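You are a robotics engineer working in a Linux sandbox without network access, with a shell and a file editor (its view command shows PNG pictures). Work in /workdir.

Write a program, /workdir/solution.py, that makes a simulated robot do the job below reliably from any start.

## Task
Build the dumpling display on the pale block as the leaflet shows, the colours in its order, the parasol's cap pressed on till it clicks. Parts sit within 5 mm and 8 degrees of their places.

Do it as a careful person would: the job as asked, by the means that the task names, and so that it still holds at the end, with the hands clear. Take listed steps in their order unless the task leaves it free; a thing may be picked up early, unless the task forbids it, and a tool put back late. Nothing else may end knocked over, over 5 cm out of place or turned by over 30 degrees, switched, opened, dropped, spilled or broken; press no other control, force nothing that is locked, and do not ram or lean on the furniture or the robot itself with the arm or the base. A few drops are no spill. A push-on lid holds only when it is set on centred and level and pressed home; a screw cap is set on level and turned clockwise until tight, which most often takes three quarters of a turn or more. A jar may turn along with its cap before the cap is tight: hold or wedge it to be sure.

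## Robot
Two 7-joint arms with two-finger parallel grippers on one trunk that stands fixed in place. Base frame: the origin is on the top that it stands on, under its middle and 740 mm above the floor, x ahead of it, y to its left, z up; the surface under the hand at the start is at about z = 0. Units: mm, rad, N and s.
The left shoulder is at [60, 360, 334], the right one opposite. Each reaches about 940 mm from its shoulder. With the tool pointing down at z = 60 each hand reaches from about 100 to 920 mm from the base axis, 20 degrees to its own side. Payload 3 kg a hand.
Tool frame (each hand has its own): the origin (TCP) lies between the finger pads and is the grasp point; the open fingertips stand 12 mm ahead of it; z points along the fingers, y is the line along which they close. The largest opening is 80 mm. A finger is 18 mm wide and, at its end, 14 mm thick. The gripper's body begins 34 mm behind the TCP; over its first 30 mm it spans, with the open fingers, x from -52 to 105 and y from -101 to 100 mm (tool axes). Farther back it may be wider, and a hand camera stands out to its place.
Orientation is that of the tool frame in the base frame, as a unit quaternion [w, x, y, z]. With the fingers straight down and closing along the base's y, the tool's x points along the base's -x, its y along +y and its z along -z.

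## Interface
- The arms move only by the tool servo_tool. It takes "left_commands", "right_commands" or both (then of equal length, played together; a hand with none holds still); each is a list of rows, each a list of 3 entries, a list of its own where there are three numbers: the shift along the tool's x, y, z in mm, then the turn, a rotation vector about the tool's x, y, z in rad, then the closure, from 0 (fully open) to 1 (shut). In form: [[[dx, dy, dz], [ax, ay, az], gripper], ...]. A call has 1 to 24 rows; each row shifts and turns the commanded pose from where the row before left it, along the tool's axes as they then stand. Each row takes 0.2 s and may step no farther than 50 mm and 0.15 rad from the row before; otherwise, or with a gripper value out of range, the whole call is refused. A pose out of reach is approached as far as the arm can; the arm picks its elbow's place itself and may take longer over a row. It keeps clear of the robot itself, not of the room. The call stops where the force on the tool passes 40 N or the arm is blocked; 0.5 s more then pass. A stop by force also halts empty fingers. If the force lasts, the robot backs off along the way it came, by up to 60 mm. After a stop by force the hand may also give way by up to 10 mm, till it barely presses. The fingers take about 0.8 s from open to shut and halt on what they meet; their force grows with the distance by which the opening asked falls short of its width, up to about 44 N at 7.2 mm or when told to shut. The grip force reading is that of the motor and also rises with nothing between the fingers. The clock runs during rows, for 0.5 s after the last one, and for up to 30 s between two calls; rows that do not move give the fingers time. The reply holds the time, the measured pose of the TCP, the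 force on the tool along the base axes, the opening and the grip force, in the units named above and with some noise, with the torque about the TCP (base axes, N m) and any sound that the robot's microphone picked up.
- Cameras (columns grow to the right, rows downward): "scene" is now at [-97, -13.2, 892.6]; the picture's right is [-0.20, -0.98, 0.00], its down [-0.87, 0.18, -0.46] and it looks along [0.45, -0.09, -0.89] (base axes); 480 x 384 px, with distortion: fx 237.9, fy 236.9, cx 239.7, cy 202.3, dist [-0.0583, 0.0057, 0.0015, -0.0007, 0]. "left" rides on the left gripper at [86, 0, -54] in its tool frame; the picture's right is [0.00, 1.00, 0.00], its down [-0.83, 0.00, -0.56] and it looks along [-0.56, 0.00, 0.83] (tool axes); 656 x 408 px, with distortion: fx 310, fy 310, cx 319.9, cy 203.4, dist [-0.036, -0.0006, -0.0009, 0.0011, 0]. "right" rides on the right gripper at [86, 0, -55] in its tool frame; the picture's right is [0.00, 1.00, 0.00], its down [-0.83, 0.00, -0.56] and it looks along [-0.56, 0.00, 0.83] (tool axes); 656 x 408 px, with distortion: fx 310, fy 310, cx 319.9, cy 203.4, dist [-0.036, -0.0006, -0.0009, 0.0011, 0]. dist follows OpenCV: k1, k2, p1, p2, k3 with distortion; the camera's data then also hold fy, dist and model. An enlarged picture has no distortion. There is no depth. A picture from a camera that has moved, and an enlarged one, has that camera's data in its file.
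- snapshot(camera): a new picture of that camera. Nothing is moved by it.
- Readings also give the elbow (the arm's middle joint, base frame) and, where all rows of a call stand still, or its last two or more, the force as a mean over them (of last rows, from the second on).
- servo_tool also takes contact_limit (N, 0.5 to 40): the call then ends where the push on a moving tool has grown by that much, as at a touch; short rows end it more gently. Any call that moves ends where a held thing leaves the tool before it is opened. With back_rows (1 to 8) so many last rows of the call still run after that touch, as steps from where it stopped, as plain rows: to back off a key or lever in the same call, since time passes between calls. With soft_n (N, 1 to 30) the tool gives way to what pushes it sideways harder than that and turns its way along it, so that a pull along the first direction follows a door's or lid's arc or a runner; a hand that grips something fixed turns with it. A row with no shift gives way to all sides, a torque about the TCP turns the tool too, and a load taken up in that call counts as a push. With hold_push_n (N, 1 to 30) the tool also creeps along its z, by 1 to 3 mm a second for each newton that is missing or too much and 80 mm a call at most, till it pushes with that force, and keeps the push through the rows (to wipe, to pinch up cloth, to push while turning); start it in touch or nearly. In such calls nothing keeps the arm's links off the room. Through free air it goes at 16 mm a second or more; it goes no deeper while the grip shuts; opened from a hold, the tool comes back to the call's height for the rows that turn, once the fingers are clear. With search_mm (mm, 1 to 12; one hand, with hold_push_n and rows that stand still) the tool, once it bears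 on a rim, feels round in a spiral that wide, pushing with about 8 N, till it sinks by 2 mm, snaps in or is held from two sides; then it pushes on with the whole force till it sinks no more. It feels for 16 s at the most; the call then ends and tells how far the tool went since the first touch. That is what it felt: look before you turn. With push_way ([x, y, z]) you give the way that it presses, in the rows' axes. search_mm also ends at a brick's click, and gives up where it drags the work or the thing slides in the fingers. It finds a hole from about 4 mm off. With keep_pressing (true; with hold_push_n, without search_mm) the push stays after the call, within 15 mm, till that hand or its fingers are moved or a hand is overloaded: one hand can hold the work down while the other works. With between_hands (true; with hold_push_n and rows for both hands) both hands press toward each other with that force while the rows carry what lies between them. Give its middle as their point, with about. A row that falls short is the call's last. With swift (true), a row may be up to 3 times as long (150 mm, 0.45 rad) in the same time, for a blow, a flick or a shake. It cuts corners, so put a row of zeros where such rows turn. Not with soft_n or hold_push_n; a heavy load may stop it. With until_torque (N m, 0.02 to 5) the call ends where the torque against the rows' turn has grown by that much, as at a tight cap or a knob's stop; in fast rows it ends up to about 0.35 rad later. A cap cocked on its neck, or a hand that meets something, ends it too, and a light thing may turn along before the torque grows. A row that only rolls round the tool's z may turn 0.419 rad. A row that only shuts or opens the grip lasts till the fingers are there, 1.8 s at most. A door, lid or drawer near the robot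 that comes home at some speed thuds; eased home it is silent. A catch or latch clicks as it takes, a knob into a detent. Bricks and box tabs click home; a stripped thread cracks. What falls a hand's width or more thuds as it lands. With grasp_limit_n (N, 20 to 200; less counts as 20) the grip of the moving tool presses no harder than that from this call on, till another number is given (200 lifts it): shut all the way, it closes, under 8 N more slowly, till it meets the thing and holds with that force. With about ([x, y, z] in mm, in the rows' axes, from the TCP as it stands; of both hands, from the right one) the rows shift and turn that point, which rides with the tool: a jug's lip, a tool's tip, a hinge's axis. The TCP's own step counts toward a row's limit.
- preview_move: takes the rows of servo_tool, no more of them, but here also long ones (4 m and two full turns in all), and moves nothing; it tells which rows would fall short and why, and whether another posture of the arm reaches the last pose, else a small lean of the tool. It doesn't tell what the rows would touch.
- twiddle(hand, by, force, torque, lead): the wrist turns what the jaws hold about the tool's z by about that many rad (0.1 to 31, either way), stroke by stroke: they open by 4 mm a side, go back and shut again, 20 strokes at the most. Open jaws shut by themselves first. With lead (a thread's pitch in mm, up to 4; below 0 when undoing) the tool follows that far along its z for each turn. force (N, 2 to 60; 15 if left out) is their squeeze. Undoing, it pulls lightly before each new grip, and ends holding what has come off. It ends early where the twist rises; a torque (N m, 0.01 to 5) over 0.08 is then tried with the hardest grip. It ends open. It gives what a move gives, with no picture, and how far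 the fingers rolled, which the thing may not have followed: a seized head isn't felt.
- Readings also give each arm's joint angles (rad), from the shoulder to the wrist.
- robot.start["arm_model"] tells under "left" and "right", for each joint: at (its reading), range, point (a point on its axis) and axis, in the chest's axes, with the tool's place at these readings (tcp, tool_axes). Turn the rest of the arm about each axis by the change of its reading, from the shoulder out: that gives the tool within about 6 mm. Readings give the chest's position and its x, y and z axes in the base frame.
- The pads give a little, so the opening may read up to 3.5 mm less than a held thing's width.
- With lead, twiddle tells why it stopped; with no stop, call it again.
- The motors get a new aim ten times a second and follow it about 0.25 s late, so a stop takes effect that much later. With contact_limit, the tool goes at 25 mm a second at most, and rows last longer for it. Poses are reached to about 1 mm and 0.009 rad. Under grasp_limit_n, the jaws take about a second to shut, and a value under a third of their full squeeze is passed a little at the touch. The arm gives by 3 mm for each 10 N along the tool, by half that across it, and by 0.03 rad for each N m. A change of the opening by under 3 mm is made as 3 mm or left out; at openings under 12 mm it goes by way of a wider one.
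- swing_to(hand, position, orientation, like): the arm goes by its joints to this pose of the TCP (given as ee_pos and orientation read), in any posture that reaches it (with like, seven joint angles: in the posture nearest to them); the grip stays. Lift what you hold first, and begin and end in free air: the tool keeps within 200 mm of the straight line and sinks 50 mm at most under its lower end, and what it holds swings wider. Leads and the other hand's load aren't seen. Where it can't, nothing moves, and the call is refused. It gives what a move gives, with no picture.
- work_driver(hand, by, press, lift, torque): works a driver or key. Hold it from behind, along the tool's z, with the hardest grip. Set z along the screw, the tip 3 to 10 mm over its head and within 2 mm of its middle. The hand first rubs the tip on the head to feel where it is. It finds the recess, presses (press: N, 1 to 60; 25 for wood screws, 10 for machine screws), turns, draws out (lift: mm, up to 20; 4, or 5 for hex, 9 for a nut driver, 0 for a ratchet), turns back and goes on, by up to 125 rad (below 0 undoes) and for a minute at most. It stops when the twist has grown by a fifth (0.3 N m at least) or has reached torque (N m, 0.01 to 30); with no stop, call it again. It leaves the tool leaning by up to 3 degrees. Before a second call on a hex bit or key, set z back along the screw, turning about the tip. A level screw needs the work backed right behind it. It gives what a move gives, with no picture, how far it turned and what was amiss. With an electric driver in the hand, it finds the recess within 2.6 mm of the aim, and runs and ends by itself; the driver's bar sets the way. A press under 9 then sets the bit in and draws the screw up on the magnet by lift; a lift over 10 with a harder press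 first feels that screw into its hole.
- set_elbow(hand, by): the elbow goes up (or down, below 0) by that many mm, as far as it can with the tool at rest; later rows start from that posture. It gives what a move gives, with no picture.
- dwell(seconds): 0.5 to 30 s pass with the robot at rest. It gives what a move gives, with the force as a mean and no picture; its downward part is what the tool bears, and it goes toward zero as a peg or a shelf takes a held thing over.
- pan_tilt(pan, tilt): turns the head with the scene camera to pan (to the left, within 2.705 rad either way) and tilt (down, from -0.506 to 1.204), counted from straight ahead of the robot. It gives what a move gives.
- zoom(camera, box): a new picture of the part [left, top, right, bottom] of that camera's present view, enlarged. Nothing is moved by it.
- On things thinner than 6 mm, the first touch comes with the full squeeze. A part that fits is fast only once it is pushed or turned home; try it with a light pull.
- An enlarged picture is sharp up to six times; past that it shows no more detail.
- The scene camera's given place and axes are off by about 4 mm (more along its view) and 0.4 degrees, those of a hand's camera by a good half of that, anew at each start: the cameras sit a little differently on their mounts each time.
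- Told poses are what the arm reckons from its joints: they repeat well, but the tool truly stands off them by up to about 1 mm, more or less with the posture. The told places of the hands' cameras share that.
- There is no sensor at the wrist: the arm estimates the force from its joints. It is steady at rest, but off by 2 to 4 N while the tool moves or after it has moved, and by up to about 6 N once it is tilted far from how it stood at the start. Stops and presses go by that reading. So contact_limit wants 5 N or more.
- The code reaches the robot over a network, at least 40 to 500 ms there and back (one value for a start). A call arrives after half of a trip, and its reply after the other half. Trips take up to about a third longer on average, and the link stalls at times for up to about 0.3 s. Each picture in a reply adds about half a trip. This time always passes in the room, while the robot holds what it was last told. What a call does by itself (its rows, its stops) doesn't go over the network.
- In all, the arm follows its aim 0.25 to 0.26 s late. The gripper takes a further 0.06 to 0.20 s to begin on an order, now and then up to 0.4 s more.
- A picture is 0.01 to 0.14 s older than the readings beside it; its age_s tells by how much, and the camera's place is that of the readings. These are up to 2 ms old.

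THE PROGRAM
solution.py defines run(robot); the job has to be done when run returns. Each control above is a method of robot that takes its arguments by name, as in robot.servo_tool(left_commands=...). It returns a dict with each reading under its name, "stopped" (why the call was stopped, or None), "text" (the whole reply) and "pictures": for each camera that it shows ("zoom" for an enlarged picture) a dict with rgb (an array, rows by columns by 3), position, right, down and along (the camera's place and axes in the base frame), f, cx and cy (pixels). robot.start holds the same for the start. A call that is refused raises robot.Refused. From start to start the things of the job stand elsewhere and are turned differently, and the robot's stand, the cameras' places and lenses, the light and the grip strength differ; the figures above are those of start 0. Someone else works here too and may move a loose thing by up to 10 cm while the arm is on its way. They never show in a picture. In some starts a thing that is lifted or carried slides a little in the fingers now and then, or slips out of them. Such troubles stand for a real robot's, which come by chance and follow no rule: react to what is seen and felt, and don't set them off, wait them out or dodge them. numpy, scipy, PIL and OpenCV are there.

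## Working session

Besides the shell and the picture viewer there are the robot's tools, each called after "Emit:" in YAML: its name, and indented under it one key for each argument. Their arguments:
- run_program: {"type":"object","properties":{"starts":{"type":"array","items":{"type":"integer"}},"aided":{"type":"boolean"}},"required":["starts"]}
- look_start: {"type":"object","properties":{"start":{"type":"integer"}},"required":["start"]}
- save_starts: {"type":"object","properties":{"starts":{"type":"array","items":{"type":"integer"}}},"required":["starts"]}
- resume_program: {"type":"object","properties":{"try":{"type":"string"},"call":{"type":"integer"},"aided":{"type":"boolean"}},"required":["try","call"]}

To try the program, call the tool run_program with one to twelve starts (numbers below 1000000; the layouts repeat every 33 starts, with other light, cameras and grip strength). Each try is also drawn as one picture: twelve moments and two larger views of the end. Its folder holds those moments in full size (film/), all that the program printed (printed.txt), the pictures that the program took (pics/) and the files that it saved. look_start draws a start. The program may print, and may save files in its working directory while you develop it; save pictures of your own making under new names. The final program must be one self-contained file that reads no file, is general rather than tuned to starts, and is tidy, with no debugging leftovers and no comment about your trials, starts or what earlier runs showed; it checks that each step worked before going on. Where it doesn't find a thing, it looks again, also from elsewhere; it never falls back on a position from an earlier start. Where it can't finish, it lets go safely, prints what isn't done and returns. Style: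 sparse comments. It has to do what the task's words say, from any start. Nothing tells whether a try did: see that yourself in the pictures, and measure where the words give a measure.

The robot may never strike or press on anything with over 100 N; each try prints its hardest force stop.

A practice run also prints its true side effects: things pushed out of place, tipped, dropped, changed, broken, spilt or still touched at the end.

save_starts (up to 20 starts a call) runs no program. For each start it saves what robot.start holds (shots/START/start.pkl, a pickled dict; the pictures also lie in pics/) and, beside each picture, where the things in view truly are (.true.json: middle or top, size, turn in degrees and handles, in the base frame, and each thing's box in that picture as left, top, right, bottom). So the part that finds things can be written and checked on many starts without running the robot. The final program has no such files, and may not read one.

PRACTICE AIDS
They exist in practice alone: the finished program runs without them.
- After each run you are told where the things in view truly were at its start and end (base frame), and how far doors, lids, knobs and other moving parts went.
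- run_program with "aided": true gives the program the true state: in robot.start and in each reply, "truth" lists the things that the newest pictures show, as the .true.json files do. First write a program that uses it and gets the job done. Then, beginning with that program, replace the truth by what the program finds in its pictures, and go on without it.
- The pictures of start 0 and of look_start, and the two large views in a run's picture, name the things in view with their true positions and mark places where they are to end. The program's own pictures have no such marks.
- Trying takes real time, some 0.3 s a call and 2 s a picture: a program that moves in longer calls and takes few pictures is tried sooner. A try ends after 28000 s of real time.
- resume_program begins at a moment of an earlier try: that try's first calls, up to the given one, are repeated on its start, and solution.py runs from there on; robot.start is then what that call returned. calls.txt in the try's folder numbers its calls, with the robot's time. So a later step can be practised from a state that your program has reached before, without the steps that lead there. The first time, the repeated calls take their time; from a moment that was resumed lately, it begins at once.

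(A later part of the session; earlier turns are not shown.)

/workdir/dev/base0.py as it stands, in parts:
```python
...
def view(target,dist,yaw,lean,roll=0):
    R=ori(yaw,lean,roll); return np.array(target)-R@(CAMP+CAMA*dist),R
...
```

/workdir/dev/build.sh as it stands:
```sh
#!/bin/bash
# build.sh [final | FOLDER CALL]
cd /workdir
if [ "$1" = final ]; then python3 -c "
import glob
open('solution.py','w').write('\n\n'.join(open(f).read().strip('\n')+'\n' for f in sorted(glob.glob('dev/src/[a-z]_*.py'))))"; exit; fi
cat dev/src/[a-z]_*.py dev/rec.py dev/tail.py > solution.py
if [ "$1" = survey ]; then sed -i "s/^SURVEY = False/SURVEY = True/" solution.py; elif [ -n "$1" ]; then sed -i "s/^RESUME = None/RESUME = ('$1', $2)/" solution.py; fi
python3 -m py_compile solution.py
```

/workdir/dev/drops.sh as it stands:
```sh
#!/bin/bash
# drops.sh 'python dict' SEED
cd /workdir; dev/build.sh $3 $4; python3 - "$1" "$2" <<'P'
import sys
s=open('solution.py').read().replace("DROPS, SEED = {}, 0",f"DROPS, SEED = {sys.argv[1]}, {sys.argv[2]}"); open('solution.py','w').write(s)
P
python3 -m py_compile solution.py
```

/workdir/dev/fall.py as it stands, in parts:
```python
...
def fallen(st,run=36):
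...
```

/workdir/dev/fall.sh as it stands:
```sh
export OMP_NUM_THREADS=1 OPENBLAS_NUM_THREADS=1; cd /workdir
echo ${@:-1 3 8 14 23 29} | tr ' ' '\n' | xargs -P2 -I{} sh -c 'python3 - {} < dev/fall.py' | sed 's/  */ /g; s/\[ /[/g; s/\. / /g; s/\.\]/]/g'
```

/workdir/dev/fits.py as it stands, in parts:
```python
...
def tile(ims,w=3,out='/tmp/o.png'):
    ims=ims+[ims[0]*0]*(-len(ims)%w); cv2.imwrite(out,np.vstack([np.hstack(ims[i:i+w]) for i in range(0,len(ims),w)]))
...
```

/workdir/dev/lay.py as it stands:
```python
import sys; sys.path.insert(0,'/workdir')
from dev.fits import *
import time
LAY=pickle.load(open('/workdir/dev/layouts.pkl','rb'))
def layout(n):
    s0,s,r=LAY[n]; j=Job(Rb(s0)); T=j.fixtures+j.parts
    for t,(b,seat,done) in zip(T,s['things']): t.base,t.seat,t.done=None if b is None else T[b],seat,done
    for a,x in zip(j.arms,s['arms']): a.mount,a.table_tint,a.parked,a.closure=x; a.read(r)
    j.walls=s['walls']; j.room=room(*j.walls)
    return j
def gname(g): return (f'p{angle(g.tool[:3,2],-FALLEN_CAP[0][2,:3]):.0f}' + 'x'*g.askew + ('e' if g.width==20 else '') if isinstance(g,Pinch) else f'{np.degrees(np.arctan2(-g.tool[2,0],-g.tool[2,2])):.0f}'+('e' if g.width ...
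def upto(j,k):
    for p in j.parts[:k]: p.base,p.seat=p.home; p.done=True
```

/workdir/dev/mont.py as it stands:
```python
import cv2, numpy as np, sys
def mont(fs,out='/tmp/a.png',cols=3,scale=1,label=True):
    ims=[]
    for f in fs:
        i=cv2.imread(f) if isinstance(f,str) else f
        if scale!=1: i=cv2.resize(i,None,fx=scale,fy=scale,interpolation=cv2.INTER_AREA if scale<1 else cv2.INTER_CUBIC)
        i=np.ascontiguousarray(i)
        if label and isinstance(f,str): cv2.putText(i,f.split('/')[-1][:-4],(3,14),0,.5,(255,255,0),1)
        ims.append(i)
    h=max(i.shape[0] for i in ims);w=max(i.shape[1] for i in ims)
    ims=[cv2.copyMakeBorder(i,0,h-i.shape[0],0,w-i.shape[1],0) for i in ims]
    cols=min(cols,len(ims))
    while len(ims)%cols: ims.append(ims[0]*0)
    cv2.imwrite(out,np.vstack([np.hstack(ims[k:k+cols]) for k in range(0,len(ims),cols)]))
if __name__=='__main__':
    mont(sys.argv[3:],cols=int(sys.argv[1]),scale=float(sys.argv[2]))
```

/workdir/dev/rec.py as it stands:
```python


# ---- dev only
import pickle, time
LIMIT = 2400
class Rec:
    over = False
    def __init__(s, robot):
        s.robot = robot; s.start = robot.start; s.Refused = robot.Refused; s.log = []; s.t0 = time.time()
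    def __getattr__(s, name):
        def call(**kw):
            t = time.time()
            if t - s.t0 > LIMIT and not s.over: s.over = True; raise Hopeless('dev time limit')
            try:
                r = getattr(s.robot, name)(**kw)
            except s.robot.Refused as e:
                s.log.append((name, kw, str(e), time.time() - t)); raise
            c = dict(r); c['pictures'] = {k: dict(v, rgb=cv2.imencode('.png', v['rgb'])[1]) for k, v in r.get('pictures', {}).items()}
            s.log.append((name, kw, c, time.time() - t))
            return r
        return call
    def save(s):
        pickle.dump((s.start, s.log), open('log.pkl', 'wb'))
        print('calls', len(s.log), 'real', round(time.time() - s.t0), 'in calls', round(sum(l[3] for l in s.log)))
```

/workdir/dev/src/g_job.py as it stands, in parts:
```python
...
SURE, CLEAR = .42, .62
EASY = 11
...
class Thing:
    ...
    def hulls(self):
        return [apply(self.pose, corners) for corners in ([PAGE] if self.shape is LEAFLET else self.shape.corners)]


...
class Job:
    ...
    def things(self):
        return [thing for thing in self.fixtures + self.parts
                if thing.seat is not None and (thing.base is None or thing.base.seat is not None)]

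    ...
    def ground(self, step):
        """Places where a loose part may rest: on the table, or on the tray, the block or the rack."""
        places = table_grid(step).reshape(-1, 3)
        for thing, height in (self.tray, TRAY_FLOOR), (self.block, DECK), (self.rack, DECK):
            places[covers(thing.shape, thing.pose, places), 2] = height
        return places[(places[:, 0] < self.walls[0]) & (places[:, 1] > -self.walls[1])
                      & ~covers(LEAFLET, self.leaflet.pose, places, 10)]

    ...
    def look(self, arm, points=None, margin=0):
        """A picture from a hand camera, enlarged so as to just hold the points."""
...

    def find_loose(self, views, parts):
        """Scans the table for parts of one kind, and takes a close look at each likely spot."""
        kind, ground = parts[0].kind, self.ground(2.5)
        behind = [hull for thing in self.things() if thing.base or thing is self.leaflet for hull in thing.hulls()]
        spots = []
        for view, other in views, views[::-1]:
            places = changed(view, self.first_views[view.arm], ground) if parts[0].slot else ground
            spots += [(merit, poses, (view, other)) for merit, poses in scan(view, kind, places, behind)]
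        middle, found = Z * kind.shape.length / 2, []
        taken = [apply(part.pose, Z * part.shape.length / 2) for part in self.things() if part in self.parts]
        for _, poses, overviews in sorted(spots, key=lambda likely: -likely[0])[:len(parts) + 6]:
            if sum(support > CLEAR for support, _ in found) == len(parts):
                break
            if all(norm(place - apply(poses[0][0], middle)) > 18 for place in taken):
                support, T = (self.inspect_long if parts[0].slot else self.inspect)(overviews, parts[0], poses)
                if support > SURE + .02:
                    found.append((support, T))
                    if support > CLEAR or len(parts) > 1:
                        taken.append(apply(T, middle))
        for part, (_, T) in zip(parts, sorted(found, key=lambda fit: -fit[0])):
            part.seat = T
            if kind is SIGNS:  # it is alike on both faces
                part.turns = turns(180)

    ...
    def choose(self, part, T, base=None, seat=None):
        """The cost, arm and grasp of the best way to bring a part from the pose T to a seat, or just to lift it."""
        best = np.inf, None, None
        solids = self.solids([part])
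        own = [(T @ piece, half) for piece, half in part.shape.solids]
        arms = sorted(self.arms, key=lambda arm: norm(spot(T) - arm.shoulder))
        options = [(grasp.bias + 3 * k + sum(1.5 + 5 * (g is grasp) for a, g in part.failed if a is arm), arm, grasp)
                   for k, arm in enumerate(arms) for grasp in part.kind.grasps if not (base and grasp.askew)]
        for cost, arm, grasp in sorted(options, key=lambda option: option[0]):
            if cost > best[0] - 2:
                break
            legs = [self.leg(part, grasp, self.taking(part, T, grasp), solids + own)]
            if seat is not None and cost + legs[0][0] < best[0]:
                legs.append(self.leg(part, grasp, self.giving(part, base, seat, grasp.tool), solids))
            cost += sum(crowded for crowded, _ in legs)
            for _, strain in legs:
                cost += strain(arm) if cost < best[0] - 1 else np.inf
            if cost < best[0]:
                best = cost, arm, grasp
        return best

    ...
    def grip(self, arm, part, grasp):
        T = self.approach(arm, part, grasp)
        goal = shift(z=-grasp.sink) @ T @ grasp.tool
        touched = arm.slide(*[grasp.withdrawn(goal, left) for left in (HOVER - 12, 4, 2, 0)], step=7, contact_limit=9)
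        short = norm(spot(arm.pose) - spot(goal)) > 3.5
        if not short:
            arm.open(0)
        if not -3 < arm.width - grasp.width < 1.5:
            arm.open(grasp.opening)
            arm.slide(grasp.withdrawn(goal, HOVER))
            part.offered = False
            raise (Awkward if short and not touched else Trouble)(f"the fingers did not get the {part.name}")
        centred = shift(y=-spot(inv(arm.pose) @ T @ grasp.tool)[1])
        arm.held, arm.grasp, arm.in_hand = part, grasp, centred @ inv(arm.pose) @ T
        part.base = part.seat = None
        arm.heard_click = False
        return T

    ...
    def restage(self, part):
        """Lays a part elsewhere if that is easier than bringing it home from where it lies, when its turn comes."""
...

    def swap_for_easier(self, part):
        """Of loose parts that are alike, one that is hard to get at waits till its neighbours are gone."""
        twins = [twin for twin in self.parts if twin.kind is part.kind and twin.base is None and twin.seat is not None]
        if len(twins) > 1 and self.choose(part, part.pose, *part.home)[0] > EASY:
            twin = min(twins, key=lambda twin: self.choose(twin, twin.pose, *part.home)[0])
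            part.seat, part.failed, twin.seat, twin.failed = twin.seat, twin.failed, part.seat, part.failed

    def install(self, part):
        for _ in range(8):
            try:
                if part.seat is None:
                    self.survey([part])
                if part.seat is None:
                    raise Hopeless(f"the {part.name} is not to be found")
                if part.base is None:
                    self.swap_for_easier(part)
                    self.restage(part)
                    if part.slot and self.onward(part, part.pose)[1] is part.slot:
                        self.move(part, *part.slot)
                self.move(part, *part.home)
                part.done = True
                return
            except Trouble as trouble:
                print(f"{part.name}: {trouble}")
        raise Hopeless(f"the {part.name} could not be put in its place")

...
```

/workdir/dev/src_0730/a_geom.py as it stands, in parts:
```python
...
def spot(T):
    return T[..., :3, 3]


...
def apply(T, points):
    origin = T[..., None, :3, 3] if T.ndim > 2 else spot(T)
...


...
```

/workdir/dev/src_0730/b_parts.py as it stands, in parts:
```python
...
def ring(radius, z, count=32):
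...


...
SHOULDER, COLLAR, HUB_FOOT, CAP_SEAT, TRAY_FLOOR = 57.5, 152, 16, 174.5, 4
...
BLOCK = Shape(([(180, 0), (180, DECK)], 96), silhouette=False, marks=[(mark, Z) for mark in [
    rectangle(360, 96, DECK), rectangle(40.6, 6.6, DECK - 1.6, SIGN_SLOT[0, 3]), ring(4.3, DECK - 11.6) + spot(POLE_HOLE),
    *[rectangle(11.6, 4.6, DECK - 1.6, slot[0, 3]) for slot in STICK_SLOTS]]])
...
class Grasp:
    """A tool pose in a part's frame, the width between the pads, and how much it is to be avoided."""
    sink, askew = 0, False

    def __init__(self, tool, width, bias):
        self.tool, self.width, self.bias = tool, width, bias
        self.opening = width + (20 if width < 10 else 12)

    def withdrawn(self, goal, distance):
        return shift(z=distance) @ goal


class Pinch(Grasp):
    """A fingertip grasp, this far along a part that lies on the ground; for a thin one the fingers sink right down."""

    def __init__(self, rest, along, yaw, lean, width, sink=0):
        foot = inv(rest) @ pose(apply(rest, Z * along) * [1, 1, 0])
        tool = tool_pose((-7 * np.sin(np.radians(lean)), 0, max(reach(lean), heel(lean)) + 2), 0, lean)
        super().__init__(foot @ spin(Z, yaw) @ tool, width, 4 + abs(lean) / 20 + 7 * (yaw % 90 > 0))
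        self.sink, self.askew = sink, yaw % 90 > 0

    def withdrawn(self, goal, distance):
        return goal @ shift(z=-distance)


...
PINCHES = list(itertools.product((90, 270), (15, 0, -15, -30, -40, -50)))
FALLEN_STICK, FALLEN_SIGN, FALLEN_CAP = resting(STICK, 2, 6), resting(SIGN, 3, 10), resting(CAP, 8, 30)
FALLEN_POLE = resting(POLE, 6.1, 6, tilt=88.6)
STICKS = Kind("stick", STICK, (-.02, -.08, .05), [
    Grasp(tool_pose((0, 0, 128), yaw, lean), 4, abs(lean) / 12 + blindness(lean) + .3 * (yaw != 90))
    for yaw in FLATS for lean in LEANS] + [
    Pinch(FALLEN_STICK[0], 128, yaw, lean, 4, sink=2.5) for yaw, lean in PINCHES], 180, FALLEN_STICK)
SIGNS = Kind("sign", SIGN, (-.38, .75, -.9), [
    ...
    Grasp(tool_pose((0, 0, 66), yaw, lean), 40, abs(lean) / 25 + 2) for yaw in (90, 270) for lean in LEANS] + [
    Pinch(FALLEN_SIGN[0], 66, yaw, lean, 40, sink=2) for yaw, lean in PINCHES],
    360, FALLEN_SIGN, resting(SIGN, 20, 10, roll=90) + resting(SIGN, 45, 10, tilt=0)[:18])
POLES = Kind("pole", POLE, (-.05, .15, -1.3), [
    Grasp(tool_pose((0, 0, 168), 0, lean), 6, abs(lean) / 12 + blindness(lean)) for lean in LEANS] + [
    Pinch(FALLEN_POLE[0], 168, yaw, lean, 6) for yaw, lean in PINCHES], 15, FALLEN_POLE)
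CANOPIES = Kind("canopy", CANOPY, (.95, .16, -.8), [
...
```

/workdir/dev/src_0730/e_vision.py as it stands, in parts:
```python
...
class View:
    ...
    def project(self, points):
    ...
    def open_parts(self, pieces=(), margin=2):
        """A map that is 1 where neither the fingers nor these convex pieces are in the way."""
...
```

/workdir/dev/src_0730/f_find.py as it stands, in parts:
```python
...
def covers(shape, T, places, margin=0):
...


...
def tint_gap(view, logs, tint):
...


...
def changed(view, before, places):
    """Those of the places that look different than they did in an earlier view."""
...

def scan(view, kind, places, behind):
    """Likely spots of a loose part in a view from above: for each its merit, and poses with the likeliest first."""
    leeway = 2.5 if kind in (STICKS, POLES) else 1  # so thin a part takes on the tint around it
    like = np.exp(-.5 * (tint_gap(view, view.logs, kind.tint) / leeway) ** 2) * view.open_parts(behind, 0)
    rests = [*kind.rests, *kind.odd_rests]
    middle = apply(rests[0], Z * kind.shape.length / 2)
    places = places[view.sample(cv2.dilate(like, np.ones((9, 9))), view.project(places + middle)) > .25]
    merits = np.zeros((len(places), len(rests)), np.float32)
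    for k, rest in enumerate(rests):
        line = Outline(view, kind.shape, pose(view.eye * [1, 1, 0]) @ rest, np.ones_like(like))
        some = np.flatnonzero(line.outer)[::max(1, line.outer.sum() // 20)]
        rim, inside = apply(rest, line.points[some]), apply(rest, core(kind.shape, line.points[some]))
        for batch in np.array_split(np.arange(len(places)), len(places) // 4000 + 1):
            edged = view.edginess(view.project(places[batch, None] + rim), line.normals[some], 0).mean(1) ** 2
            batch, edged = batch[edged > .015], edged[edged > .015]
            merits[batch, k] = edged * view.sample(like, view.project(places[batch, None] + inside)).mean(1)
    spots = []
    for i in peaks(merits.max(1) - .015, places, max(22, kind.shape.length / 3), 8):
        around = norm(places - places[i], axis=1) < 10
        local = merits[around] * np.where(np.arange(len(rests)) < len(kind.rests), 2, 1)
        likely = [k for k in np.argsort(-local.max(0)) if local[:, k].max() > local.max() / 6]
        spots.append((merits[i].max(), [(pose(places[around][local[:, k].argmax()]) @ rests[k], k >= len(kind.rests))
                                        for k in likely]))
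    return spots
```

```bash
cd /workdir; cp -r dev/src dev/src_0910; python3 - <<'P'
from dev.ed import *
rep(B,'''    """A tool pose in a part's frame, the width between the pads, and how much it is to be avoided."""
    sink, askew = 0, False

    def __init__(self, tool, width, bias):
        self.tool, self.width, self.bias = tool, width, bias
        self.opening = width + (20 if width < 10 else 12)
''','''    """A tool pose in a part's frame, the width between the pads (plus any slack), and how much it is to be avoided."""
    sink, makeshift = 0, False

    def __init__(self, tool, width, bias, slack=0):
        self.tool, self.width, self.bias, self.slack = tool, width, bias, slack
        self.opening = width + slack + (20 if width < 10 else 12)
''')
rep(B,'''    """A fingertip grasp, this far along a part that lies on the ground; for a thin one the fingers sink right down."""

    def __init__(self, rest, along, yaw, lean, width, sink=0):
''','''    """A fingertip grasp, this far along a part that lies on the ground; for a thin one the fingers sink right down.

    A makeshift one only serves to lay the part elsewhere.
    """

    def __init__(self, rest, along, yaw, lean, width, sink=0, makeshift=False, slack=0):
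        self.sink, self.makeshift = sink, makeshift or yaw % 90 > 0
''')
rep(B,'''4 + abs(lean) / 20 + 7 * (yaw % 90 > 0))
        self.sink, self.askew = sink, yaw % 90 > 0
''','''4 + abs(lean) / 20 + 7 * self.makeshift, slack)
''')
rep(B,'''    Pinch(FALLEN_STICK[0], 128, yaw, lean, 4, sink=2.5) for yaw, lean in PINCHES], 180, FALLEN_STICK)''',
'''    Pinch(FALLEN_STICK[0], along, yaw, lean, 4 if along > SHOULDER else 11, 2.5, makeshift=along < 128)
    for along in (128, 100, 75, 45, 15) for yaw, lean in PINCHES], 180, FALLEN_STICK)''')
rep(B,'''    Pinch(FALLEN_SIGN[0], 66, yaw, lean, 40, sink=2) for yaw, lean in PINCHES],''',
'''    Pinch(FALLEN_SIGN[0], along, yaw + askew, lean, 40, 2, makeshift=along < 66, slack=.56 * abs(askew))
    for along in (66, 40, 15) for askew in (0, -30, 30) for yaw, lean in PINCHES],''')
rep(B,'''    Pinch(FALLEN_POLE[0], 168, yaw, lean, 6) for yaw, lean in PINCHES], 15, FALLEN_POLE)''',
'''    Pinch(FALLEN_POLE[0], 168, yaw, lean, 6) for yaw, lean in PINCHES] + [
    Pinch(FALLEN_POLE[0], along, yaw, lean, 7.8, 1, makeshift=True)
    for along in (130, 95, 55, 15) for yaw, lean in PINCHES], 15, FALLEN_POLE)''')
rep(G,'grasp.askew','grasp.makeshift')
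rep(G,'if not -3 < arm.width - grasp.width < 1.5:','if not -3 < arm.width - grasp.width < 1.5 + grasp.slack:')
rep(F,'def scan(view, kind, places, behind):','def scan(view, kind, places, behind, blur=0):')
rep(F,'line.normals[some], 0).mean(1) ** 2','line.normals[some], blur).mean(1) ** 2')
rep(G,'''            spots += [(merit, poses, (view, other)) for merit, poses in scan(view, kind, places, behind)]
''','''            likely = scan(view, kind, places, behind)
            if kind is STICKS:  # in a wide view, a stick on the pale block is washed out
                close = self.look(view.arm, np.vstack(self.block.hulls()))
                likely += scan(close, kind, ground[covers(BLOCK, self.block.pose, ground, -8)], behind, blur=2)[:1]
            spots += [(merit, poses, (view, other)) for merit, poses in likely]
''')
sub(G,'    def swap_for_easier','    def install','''    def swap_for_easier(self, part):
        """Of parts that are alike, a loose one that is hard to get at waits till its neighbours are gone."""
        twins = [twin for twin in self.parts if twin.kind is part.kind and not twin.done and twin.seat is not None]
        goal, hard = ((), np.inf) if part.slot else (part.home, EASY)
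        if len(twins) > 1 and self.choose(part, part.pose, *goal)[0] >= hard:
            twin = min(twins, key=lambda twin: self.choose(twin, twin.pose, *part.home)[0])
            for name in "base", "seat", "slot", "failed":
                vars(part)[name], vars(twin)[name] = vars(twin)[name], vars(part)[name]

''')
rep(G,'''                    self.swap_for_easier(part)
                    self.restage(part)''','''                    self.swap_for_easier(part)
                if part.base is None:
                    self.restage(part)''')
P
grep -rn askew dev/*.py | head; dev/build.sh; cat dev/lib.py | head -30; time dev/fall.sh
```

```text
dev/lay.py:11:def gname(g): return (f'p{angle(g.tool[:3,2],-FALLEN_CAP[0][2,:3]):.0f}' + 'x'*g.askew + ('e' if g.width==20 else '') if isinstance(g,Pinch) else f'{np.degrees(np.arctan2(-g.tool[2,0],-g.tool[2,2])):.0f}'+('e' if g.width==40 else '')) if g else ''
import sys,glob,pickle,time,json,types
sys.path.insert(0,'/workdir/dev')
for f in sorted(glob.glob('/workdir/dev/src/[a-z]_*.py')): exec(compile(open(f).read(),f,'exec'))
from mont import mont
np.set_printoptions(precision=2,suppress=True,linewidth=170)
class Rb:
    def __init__(s,start): s.start=start
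def views_of(run,start=None):
    s,log=pickle.load(open(glob.glob(f'/workdir/runs/{run:03d}_start{"*" if start is None else start}/log.pkl')[0],'rb'))[:2]
    arms={k:Arm(Rb(s),k) for k in('left','right')}; V={}
    for i,(n,k,r,t) in enumerate(log):
        if isinstance(r,str): continue
        if 'left_ee_pos' in r:
            for a in arms.values(): a.read(r)
        for c,p in r['pictures'].items():
            V[i+1]=(dict(p,rgb=cv2.imdecode(p['rgb'],1)),k.get('camera'),{k:(a.pose,a.width) for k,a in arms.items()},c)
    def get(i):
        p,cam,st,c=V[i]; a=arms.get(cam)
        if a: a.pose,a.width=st[cam]
        return View(p,a)
    return get,V,arms,log
def show(v,items,k=2,box=None,gamma=.7,mask=False):
    im=(255*(v.rgb[:,:,::-1]/255.)**gamma).astype(np.uint8)
    if mask: im[v.open_parts()<.5]//=2
    im=cv2.resize(im,None,fx=k,fy=k,interpolation=cv2.INTER_CUBIC); U=[]
    for sh,T in items:
        l=Outline(v,sh,T,v.open_parts()); U.append(l.pixels)
        for u in l.pixels: cv2.circle(im,tuple(np.round((u+.5)*k-.5).astype(int)),1 if k>1 else 0,(0,255,0),-1)
    if box=='auto':
        U=np.vstack(U); 
3:
 stick 19s 12z | [310 -296 2] err [-16.7 -23.6 0.7] up 0.00 s0.71 | [315 -261 34] err [-0.1 0.9 0 ] up 0.00 s0.67 | [284 -153 24] err [0.3 1.5 0.8] up -0.32 s0.71 | [294 -321 2] err [-0.7 1.4 0.7] up 0.00 s0.71
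 sign 10s 4z [393 -321 90] up -1.00 s0.80
 pole 4s 2z [518 -415 36] up 0.05 s0.83
1:
 stick 25s 18z | [365 223 34] err [0.6 1.7 0 ] up 0.00 s0.74 | [283 -53 2] err [-23.3 -9.7 18.4] up -0.26 s0.69 | [258 -63 20] err [1.7 0.3 0.4] up -0.26 s0.69 | [230 -205 2] err [2 -0.1 0 ] up 0.00 s0.78
 sign 6s 2z [477 -19 3] up 0.43 s0.77
 pole 6s 2z [410 -202 54] up -0.28 s0.74
14:
 stick 23s 14z | [327 -139 34] err [48.2 7.7 0 ] up 0.00 s0.53 | [253 -284 2] err [126.7 112.4 32 ] up -0.00 s0.49 | [267 -220 4] err [112.7 48.4 30 ] up -0.00 s0.49 | [282 -170 24] err [97.7 -1.6 10 ] up -0.00 s0.49
 sign 4s 2z [436 -118 4] up -0.01 s0.74
 pole 20s 10z [246 115 11] up -0.02 s0.51
8:
 stick 39s 22z | [257 -108 20] err [38.5 -39.5 14.4] up 0.00 s0.54 | [263 -129 21] err [32.5 -18.5 13.4] up 0.00 s0.54 | [302 -149 34] err [0.2 0.7 0 ] up -0.00 s0.69 | [266 -365 2] err [29.5 217.5 32.4] up 0.00 s0.54
 sign 7s 2z [416 -190 0] up 1.00 s0.75
 pole 18s 8z [433 -416 40] up -0.00 s0.74
23:
 stick 37s 20z | [228 4 2] err [101.2 -158.4 32 ] up -0.00 s0.68 | [328 -155 34] err [1.2 0.6 0 ] up -0.00 s0.68 | [324 -174 37] err [5.2 19.6 -3 ] up -0.00 s0.68 | [269 -204 23] err [60.2 49.6 11 ] up -0.00 s0.68
 sign 7s 2z [437 -199 0] up 1.00 s0.88
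 pole 20s 10z [472 -366 36] up 0.02 s0.88
29:
 stick 38s 22z | [254 111 19] err [0.5 -0.1 0.8] up -0.25 s0.69 | [274 6 22] err [-24.8 -70.8 -4.1] up -0.23 s0.77 | [250 -65 18] err [-0.8 0.2 -0.1] up -0.23 s0.78 | [303 -60 34] err [-53.8 -4.8 -16.1] up -0.23 s0.78
 sign 6s 2z [390 -168 53] up -0.02 s0.73
 pole 19s 12z [231 263 11] up -0.02 s0.58
real	2m42.622s
user	5m1.221s
sys	0m9.805s
```

```bash
cd /workdir; sed -i 's/g.askew/g.makeshift/' dev/lay.py; sed -i "s#glob.glob('/workdir/dev/src/\[a-z\]_\*.py')#glob.glob('/workdir/dev/'+__import__('os').environ.get('SRC','src')+'/[a-z]_*.py')#" dev/lib.py; grep -n SRC dev/lib.py; SRC=src_0910 dev/fall.sh 14 23 | grep -v "sign\|pole"; python3 - <<'P'
import sys; sys.path.insert(0,'/workdir')
from dev.fall import *
ims=[]
for st in 14,23:
    j,truth=fallen(st); v=j.look(j.arms[1]); P=[t['centre'] for t in truth if 'stick' in t['name']]
    z=j.look(j.arms[1],np.vstack([np.array(p)+ring(90,0) for p in P])); ims.append(z.rgb[...,::-1].copy())
tile(ims,2)
P
```

```text
3:for f in sorted(glob.glob('/workdir/dev/'+__import__('os').environ.get('SRC','src')+'/[a-z]_*.py')): exec(compile(open(f).read(),f,'exec'))
14:
 stick 35s 16z | [327 -139 34] err [48.2 7.7 0 ] up 0.00 s0.53 | [253 -284 2] err [29 115.3 21.6] up -0.30 s0.67 | [267 -220 4] err [15 51.3 19.6] up -0.30 s0.67 | [282 -170 24] err [-0 1.3 -0.4] up -0.30 s0.67
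23:
 stick 43s 20z | [228 4 2] err [42.4 -207.8 20.6] up -0.29 s0.74 | [328 -155 34] err [-57.6 -48.8 -11.4] up -0.29 s0.74 | [324 -174 37] err [-53.6 -29.8 -14.4] up -0.29 s0.74 | [269 -204 23] err [1.4 0.2 -0.4] up -0.29 s0.74
```

View /tmp/o.png

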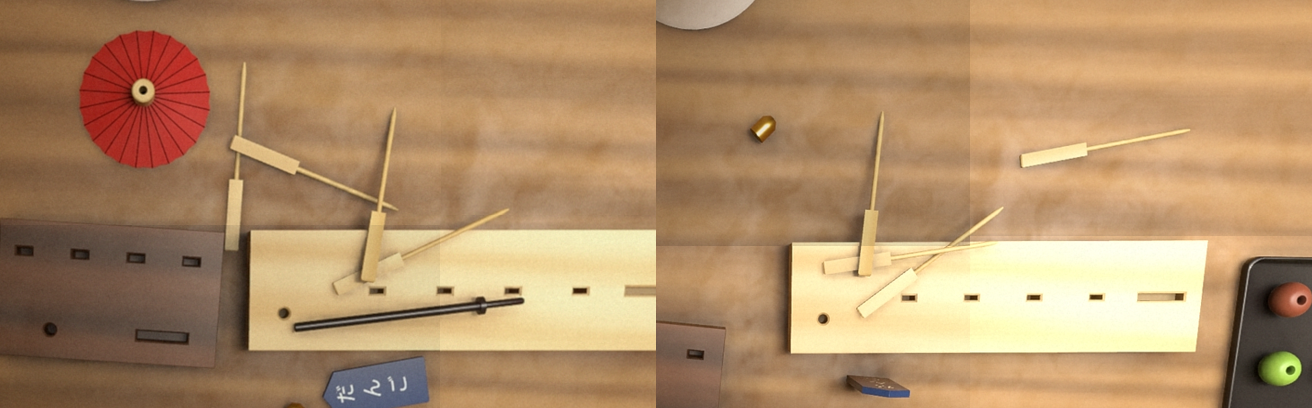

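```bash
cd /workdir; cat > /tmp/sc.py <<'P'
import sys; sys.path.insert(0,'/workdir')
from dev.fall import *
ims=[]
for st in map(int,sys.argv[1:]):
    j,truth=fallen(st); views=[j.look(a) for a in j.arms]; P=np.array([t['centre'] for t in truth if 'stick' in t['name']]); ground=j.ground(2.5)
    behind=[h for t in j.things() if t.base or t is j.leaflet for h in t.hulls()]
    print(st,P.round().tolist())
    for v in views:
        pl=changed(v,j.first_views[v.arm],ground); sp=scan(v,STICKS,pl,behind)
        print(' ',len(pl),'/',len(ground),[f"{m:.2f}@{apply(ps[0][0],Z*75)[:2].round().astype(int).tolist()}{'*'*int(norm((P-apply(ps[0][0],Z*75))[:,:2],axis=1).min()<25)}" for m,ps in sp])
        im=v.rgb[...,::-1].copy(); 
        for u in v.project(pl).round().astype(int): 
            if 0<=u[0]<656 and 0<=u[1]<408: im[u[1],u[0]]=(255,0,0)
        ims+= [v.rgb[...,::-1].copy(),im] if v is views[1] else []
tile(ims,2)
P
python3 - 23 14 < /tmp/sc.py
```

```text
23 [[228.0, 4.0, 2.0], [328.0, -155.0, 34.0], [324.0, -174.0, 37.0], [269.0, -204.0, 23.0]]
  4073 / 121719 ['0.33@[415, -190]', '0.30@[265, -222]*', '0.28@[228, 2]*', '0.28@[315, -125]', '0.21@[315, -205]', '0.20@[310, -245]', '0.18@[242, -50]', '0.15@[448, -218]']
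  18161 / 121719 ['0.44@[328, 250]', '0.41@[412, -72]', '0.40@[412, -5]', '0.39@[590, 262]', '0.38@[438, 132]', '0.38@[408, 340]', '0.36@[325, 305]', '0.36@[455, 328]']
14 [[327.0, -139.0, 34.0], [253.0, -284.0, 2.0], [267.0, -220.0, 4.0], [282.0, -170.0, 24.0]]
  21842 / 121613 ['0.56@[375, -162]', '0.37@[408, -128]', '0.33@[370, -120]', '0.28@[288, -190]*', '0.28@[380, -205]', '0.26@[302, -88]', '0.25@[412, -182]', '0.25@[260, -292]*']
  4948 / 121613 ['0.52@[380, -162]', '0.38@[375, -117]', '0.32@[328, -278]', '0.32@[415, -127]', '0.30@[385, -210]', '0.29@[308, -192]', '0.23@[338, 122]', '0.23@[312, -102]']
```

View /tmp/o.png

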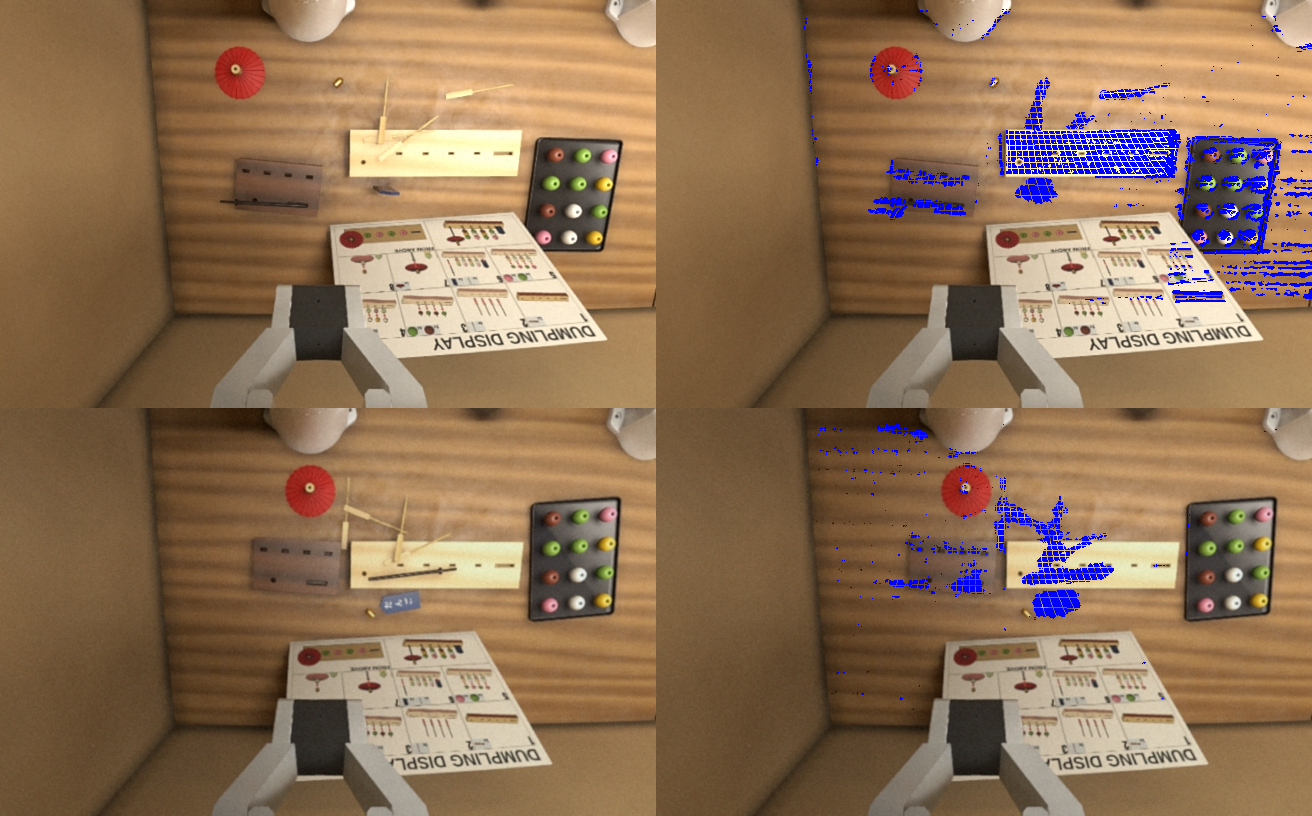

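```bash
cd /workdir; python3 - <<'P'
from dev.ed import *
sub(F,'def scan(','    rests = ','''def likeness(view, kind, close):
    """How much each pixel is like a part. A thin one takes on the tint around it, but shows as a light or dark line."""
    if kind not in (STICKS, POLES):
        return np.exp(-.5 * tint_gap(view, view.logs, kind.tint) ** 2)
    hat = cv2.MORPH_TOPHAT if kind is STICKS and not close else cv2.MORPH_BLACKHAT
    return np.tanh(7 * cv2.morphologyEx(view.logs.mean(2), hat, np.ones((25, 25) if close else (9, 9))))


def scan(view, kind, places, behind, close=False):
    """Likely spots of a loose part in a view from above: for each its merit, and poses with the likeliest first."""
    like = likeness(view, kind, close) * view.open_parts(behind, 0)
''')
rep(F,'line.normals[some], blur).mean(1) ** 2','line.normals[some], 2 * close).mean(1) ** 2')
rep(G,'behind, blur=2)[:1]','behind, close=True)[:1]')
P
cat > /tmp/sc.py <<'P'
import sys; sys.path.insert(0,'/workdir')
from dev.fall import *
for st in map(int,sys.argv[1:]):
    j,truth=fallen(st); views=[j.look(a) for a in j.arms]; P=np.array([t['centre'] for t in truth if 'stick' in t['name']]); ground=j.ground(2.5)
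    behind=[h for t in j.things() if t.base or t is j.leaflet for h in t.hulls()]
    out=f'{st} {P.round().astype(int).tolist()}'
    f=lambda sp,L=75:' '.join(f"{m:.2f}@{'%d,%d'%tuple(apply(ps[0][0],Z*L)[:2])}{'*'*int(norm((P-apply(ps[0][0],Z*L))[:,:2],axis=1).min()<25)}" for m,ps in sp[:5])
    for v in views:
        pl=changed(v,j.first_views[v.arm],ground)
        out+='\n   '+f(scan(v,STICKS,pl,behind))+' | '+f(scan(j.look(v.arm,np.vstack(j.block.hulls())),STICKS,ground[covers(BLOCK,j.block.pose,ground,-8)],behind,True)[:2])+' | P '+f(scan(v,POLES,pl,behind)[:2],92)
    print(out,flush=True)
P
export OMP_NUM_THREADS=1; (python3 - 23 14 1 < /tmp/sc.py & python3 - 3 8 29 < /tmp/sc.py; wait)
```

```text
3 [[310, -296, 2], [315, -261, 34], [284, -153, 24], [294, -321, 2]]
   0.41@395,-350 0.39@292,-322* 0.30@315,-267* 0.28@402,-315 0.24@282,-172* | 0.41@327,-260* 0.16@330,-137 | P 0.20@315,-312* 0.11@300,-162*
   0.37@295,-320* 0.19@287,-145* 0.17@347,-295 0.14@315,-262* 0.10@252,-255 | 0.18@327,-265* 0.18@320,-150 | P 0.43@427,-395 0.20@475,-407
23 [[228, 4, 2], [328, -155, 34], [324, -174, 37], [269, -204, 23]]
   0.26@265,-225* 0.20@227,0* 0.14@315,-135* 0.14@317,-192* 0.10@237,-47 | 0.34@337,-157* 0.14@367,-197 | P 0.08@410,-392 0.07@280,-220*
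   0.22@417,137 0.22@445,325 0.19@227,2* 0.18@505,325 0.18@467,140 | 0.22@330,-167* 0.11@327,-217 | P 0.65@460,332 0.51@405,330
14 [[327, -139, 34], [253, -284, 2], [267, -220, 4], [282, -170, 24]]
   0.23@260,-225* 0.21@400,-165 0.19@260,-292* 0.13@397,-212 0.12@370,135 | 0.73@375,-165 0.41@370,-122 | P 0.62@372,-147 0.23@380,-207
   0.19@370,-117 0.17@262,-227* 0.17@390,-185 0.16@307,-282 0.14@262,-285* | 0.62@382,-175 0.57@377,-130 | P 0.62@377,-145 0.24@382,-200
8 [[257, -108, 20], [263, -129, 21], [302, -149, 34], [266, -365, 2]]
   0.35@260,-145* 0.22@282,-367* 0.22@300,-175 0.14@317,-127 0.12@224,-115 | 0.20@332,-147 0.10@360,0 | P 0.18@267,-135* 0.17@415,-217
   0.38@320,325 0.37@190,225 0.33@267,-120* 0.29@257,315 0.29@265,-365* | 0.24@325,-157* 0.19@357,-265 | P 0.67@435,257 0.66@187,205
1 [[365, 223, 34], [283, -53, 2], [258, -63, 20], [230, -205, 2]]
   0.36@232,-210* 0.26@262,-77* 0.14@367,245* 0.12@220,-72 0.11@275,-205 | 0.28@370,220* 0.12@362,160 | P 0.55@412,492 0.50@370,300
   0.32@257,-55* 0.26@522,155 0.26@365,297 0.26@650,382 0.20@362,227* | 0.26@367,217* 0.15@355,152 | P 0.50@332,-230 0.45@362,297
29 [[254, 111, 19], [274, 6, 22], [250, -65, 18], [303, -60, 34]]
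   0.40@249,-77* 0.28@270,-5* 0.27@260,102* 0.21@472,-107 0.20@392,-237 | 0.22@320,-70* 0.17@327,-12 | P 0.55@490,602 0.54@550,602
   0.35@245,-57* 0.32@315,247 0.28@260,260 0.24@387,-177 0.23@270,17* | 0.21@327,-80 0.16@397,-162 | P 0.63@267,252 0.46@335,237
```

```bash
cd /workdir; python3 - <<'P'
from dev.ed import *
sub(G,'    def find_loose(','        for part, (_, T) in zip(','''    def likely_spots(self, views, part):
        """Where parts like this one may lie, the likeliest first: poses to try, and the views with the best one first."""
        kind, ground, spots = part.kind, self.ground(2.5), []
        behind = [hull for thing in self.things() if thing.base or thing is self.leaflet for hull in thing.hulls()]
        way = np.linspace(spot(self.rack.pose), spot(part.place), 9)
        for view, other in views, views[::-1]:
            likely = scan(view, kind, changed(view, self.first_views[view.arm], ground) if part.slot else ground, behind)
            if kind is STICKS:  # in a wide view, a stick on the pale block is washed out
                close = self.look(view.arm, np.vstack(self.block.hulls()))
                likely += scan(close, kind, ground[covers(BLOCK, self.block.pose, ground, -8)], behind, close=True)[:1]
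            for merit, poses in likely:
                astray = cdist(way, apply(poses[0][0], [Z * kind.shape.length / 2])).min() if part.slot else 0
                spots.append((merit / (1 + (astray / 200) ** 2), poses, (view, other)))
        return [likely[1:] for likely in sorted(spots, key=lambda likely: -likely[0])]

    def find_loose(self, views, parts):
        """Scans the table for parts of one kind, and takes a close look at each likely spot."""
        kind, found = parts[0].kind, []
        inspect, enough = (self.inspect_long, CLEAR) if parts[0].slot else (self.inspect, SURE + .02)
        middle = Z * kind.shape.length / 2
        taken = [apply(part.pose, Z * part.shape.length / 2) for part in self.things() if part in self.parts]
        for poses, overviews in self.likely_spots(views, parts[0])[:len(parts) + 6]:
            if sum(support > CLEAR for support, _ in found) == len(parts):
                break
            if all(norm(place - apply(poses[0][0], middle)) > 18 for place in taken):
                support, T = inspect(overviews, parts[0], poses)
                if support > enough:
                    found.append((support, T))
                    if support > CLEAR or len(parts) > 1:
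                        taken.append(apply(T, middle))
''')
P
dev/build.sh; time dev/fall.sh
```

```text
1:
 stick 24s 10z | [365 223 34] err [0.6 1.7 0 ] up -0.00 s0.73 | [283 -53 2] err [-22.8 -10 18.1] up -0.26 s0.67 | [258 -63 20] err [2.2 -0 0.1] up -0.26 s0.67 | [230 -205 2] err [2 -0.1 0 ] up 0.00 s0.78
 sign 8s 2z [477 -19 3] up 0.43 s0.77
 pole 7s 2z [410 -202 54] up -0.28 s0.74
3:
 stick 39s 18z | [310 -296 2] err [-16.4 -24.1 1 ] up -0.01 s0.72 | [315 -261 34] err [-0.3 1 0 ] up -0.00 s0.66 | [284 -153 24] err [0.4 1.5 0.9] up -0.32 s0.71 | [294 -321 2] err [-0.4 0.9 1 ] up -0.01 s0.72
 sign 13s 4z [393 -320 90] up -1.00 s0.81
 pole 5s 2z [518 -415 36] up 0.05 s0.83
8:
 stick 27s 10z | [257 -108 20] err [5.5 -20.4 0.9] up -0.27 s0.76 | [263 -129 21] err [-0.5 0.6 -0.1] up -0.27 s0.77 | [302 -149 34] err [0.2 0.7 0 ] up -0.00 s0.69 | [266 -365 2] err [36.2 216.7 32 ] up -0.00 s0.69
 sign 8s 2z [416 -190 0] up 1.00 s0.75
 pole 12s 2z [433 -416 40] up -0.00 s0.74
14:
 stick 46s 20z | [327 -139 34] err [-60.1 -79.2 -29.4] up -0.04 s0.73 | [253 -284 2] err [13.9 65.8 2.6] up -0.04 s0.73 | [267 -220 4] err [-0.1 1.8 0.6] up -0.04 s0.73 | [282 -170 24] err [-15.1 -48.2 -19.4] up -0.04 s0.73
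 sign 5s 2z [436 -118 4] up -0.01 s0.74
 pole 8s 2z [389 -238 36] up 0.02 s0.80
23:
 stick 29s 12z | [228 4 2] err [0.4 0 0 ] up 0.00 s0.78 | [328 -155 34] err [1.2 0.6 0 ] up -0.00 s0.68 | [324 -174 37] err [5.2 19.6 -3 ] up -0.00 s0.68 | [269 -204 23] err [1.4 0.2 -0.4] up -0.29 s0.74
 sign 9s 2z [437 -199 0] up 1.00 s0.88
 pole 7s 2z [472 -366 36] up 0.02 s0.88
29:
 stick 38s 12z | [254 111 19] err [0.3 -0.2 0 ] up -0.24 s0.65 | [274 6 22] err [-0.8 0 -0.2] up -0.28 s0.73 | [250 -65 18] err [-0.8 0.2 -0.1] up -0.23 s0.77 | [303 -60 34] err [-0.6 -0.5 0 ] up -0.00 s0.75
 sign 7s 2z [389 -169 54] up -0.03 s0.72
 pole 24s 12z
real	3m10.734s
user	4m44.965s
sys	0m9.105s
```

```bash
cd /workdir; grep -n "^DROPS\|^STOP\|^LIMIT" runs/049_start99/solution.py; for s in 98 99 100 102 104 105 110 119; do echo $s $(grep -v "^heard" runs/049_start$s/printed.txt | tail -3 | tr '\n' '|' | cut -c1-200); done
```

```text
1773:LIMIT = 1200
1796:STOP = 99
1799:DROPS, SEED = {99:([2],[0,1,3,*range(4,20)]),100:([0,3],[1,2,*range(4,20)]),102:([16],[*range(16),17,18,19]),104:([17],[*range(17),18,19]),110:([1],[0,2,3,*range(4,20)]),119:([16,19],range(16)),98:([2],[3,*range(4,20)]),105:([17],[*range(17),18,19])}, 1
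98 stick: the stick slipped out|calls 144 real 803 in calls 638|robot time 246|
99 Stopped: dev time limit. Not done: stick, stick, stick, stick, green dumpling, brown dumpling, green dumpling, brown dumpling, white dumpling, yellow dumpling, white dumpling, yellow dumpling, pink du
100 Stopped: dev time limit. Not done: stick, stick, stick, stick, green dumpling, brown dumpling, green dumpling, brown dumpling, white dumpling, yellow dumpling, white dumpling, yellow dumpling, pink du
102 Stopped: dev time limit. Not done: stick, stick, stick, stick, green dumpling, brown dumpling, green dumpling, brown dumpling, white dumpling, yellow dumpling, white dumpling, yellow dumpling, pink du
104 pole: the pole slipped out|calls 120 real 618 in calls 458|robot time 204|
105 pole: the pole slipped out|calls 119 real 608 in calls 473|robot time 212|
110 Stopped: dev time limit. Not done: stick, stick, stick, stick, green dumpling, brown dumpling, green dumpling, brown dumpling, white dumpling, yellow dumpling, white dumpling, yellow dumpling, pink du
119 Stopped: dev time limit. Not done: stick, stick, stick, stick, green dumpling, brown dumpling, green dumpling, brown dumpling, white dumpling, yellow dumpling, white dumpling, yellow dumpling, pink du
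```

```bash
cd /workdir; dev/drops.sh '{99:([2],[0,1,3,*range(4,20)]),100:([0,3],[1,2,*range(4,20)]),102:([16],[*range(16),17,18,19]),110:([1],[0,*range(4,20)]),119:([16],[*range(16),17,18,19]),98:([16],[*range(4,16),17,18,19])}' 1; sed -i 's/^LIMIT = 2400/LIMIT = 1100/' solution.py; grep -n "^LIMIT\|^DROPS" solution.py
```

```text
1801:LIMIT = 1100
1827:DROPS, SEED = {99:([2],[0,1,3,*range(4,20)]),100:([0,3],[1,2,*range(4,20)]),102:([16],[*range(16),17,18,19]),110:([1],[0,*range(4,20)]),119:([16],[*range(16),17,18,19]),98:([16],[*range(4,16),17,18,19])}, 1
```

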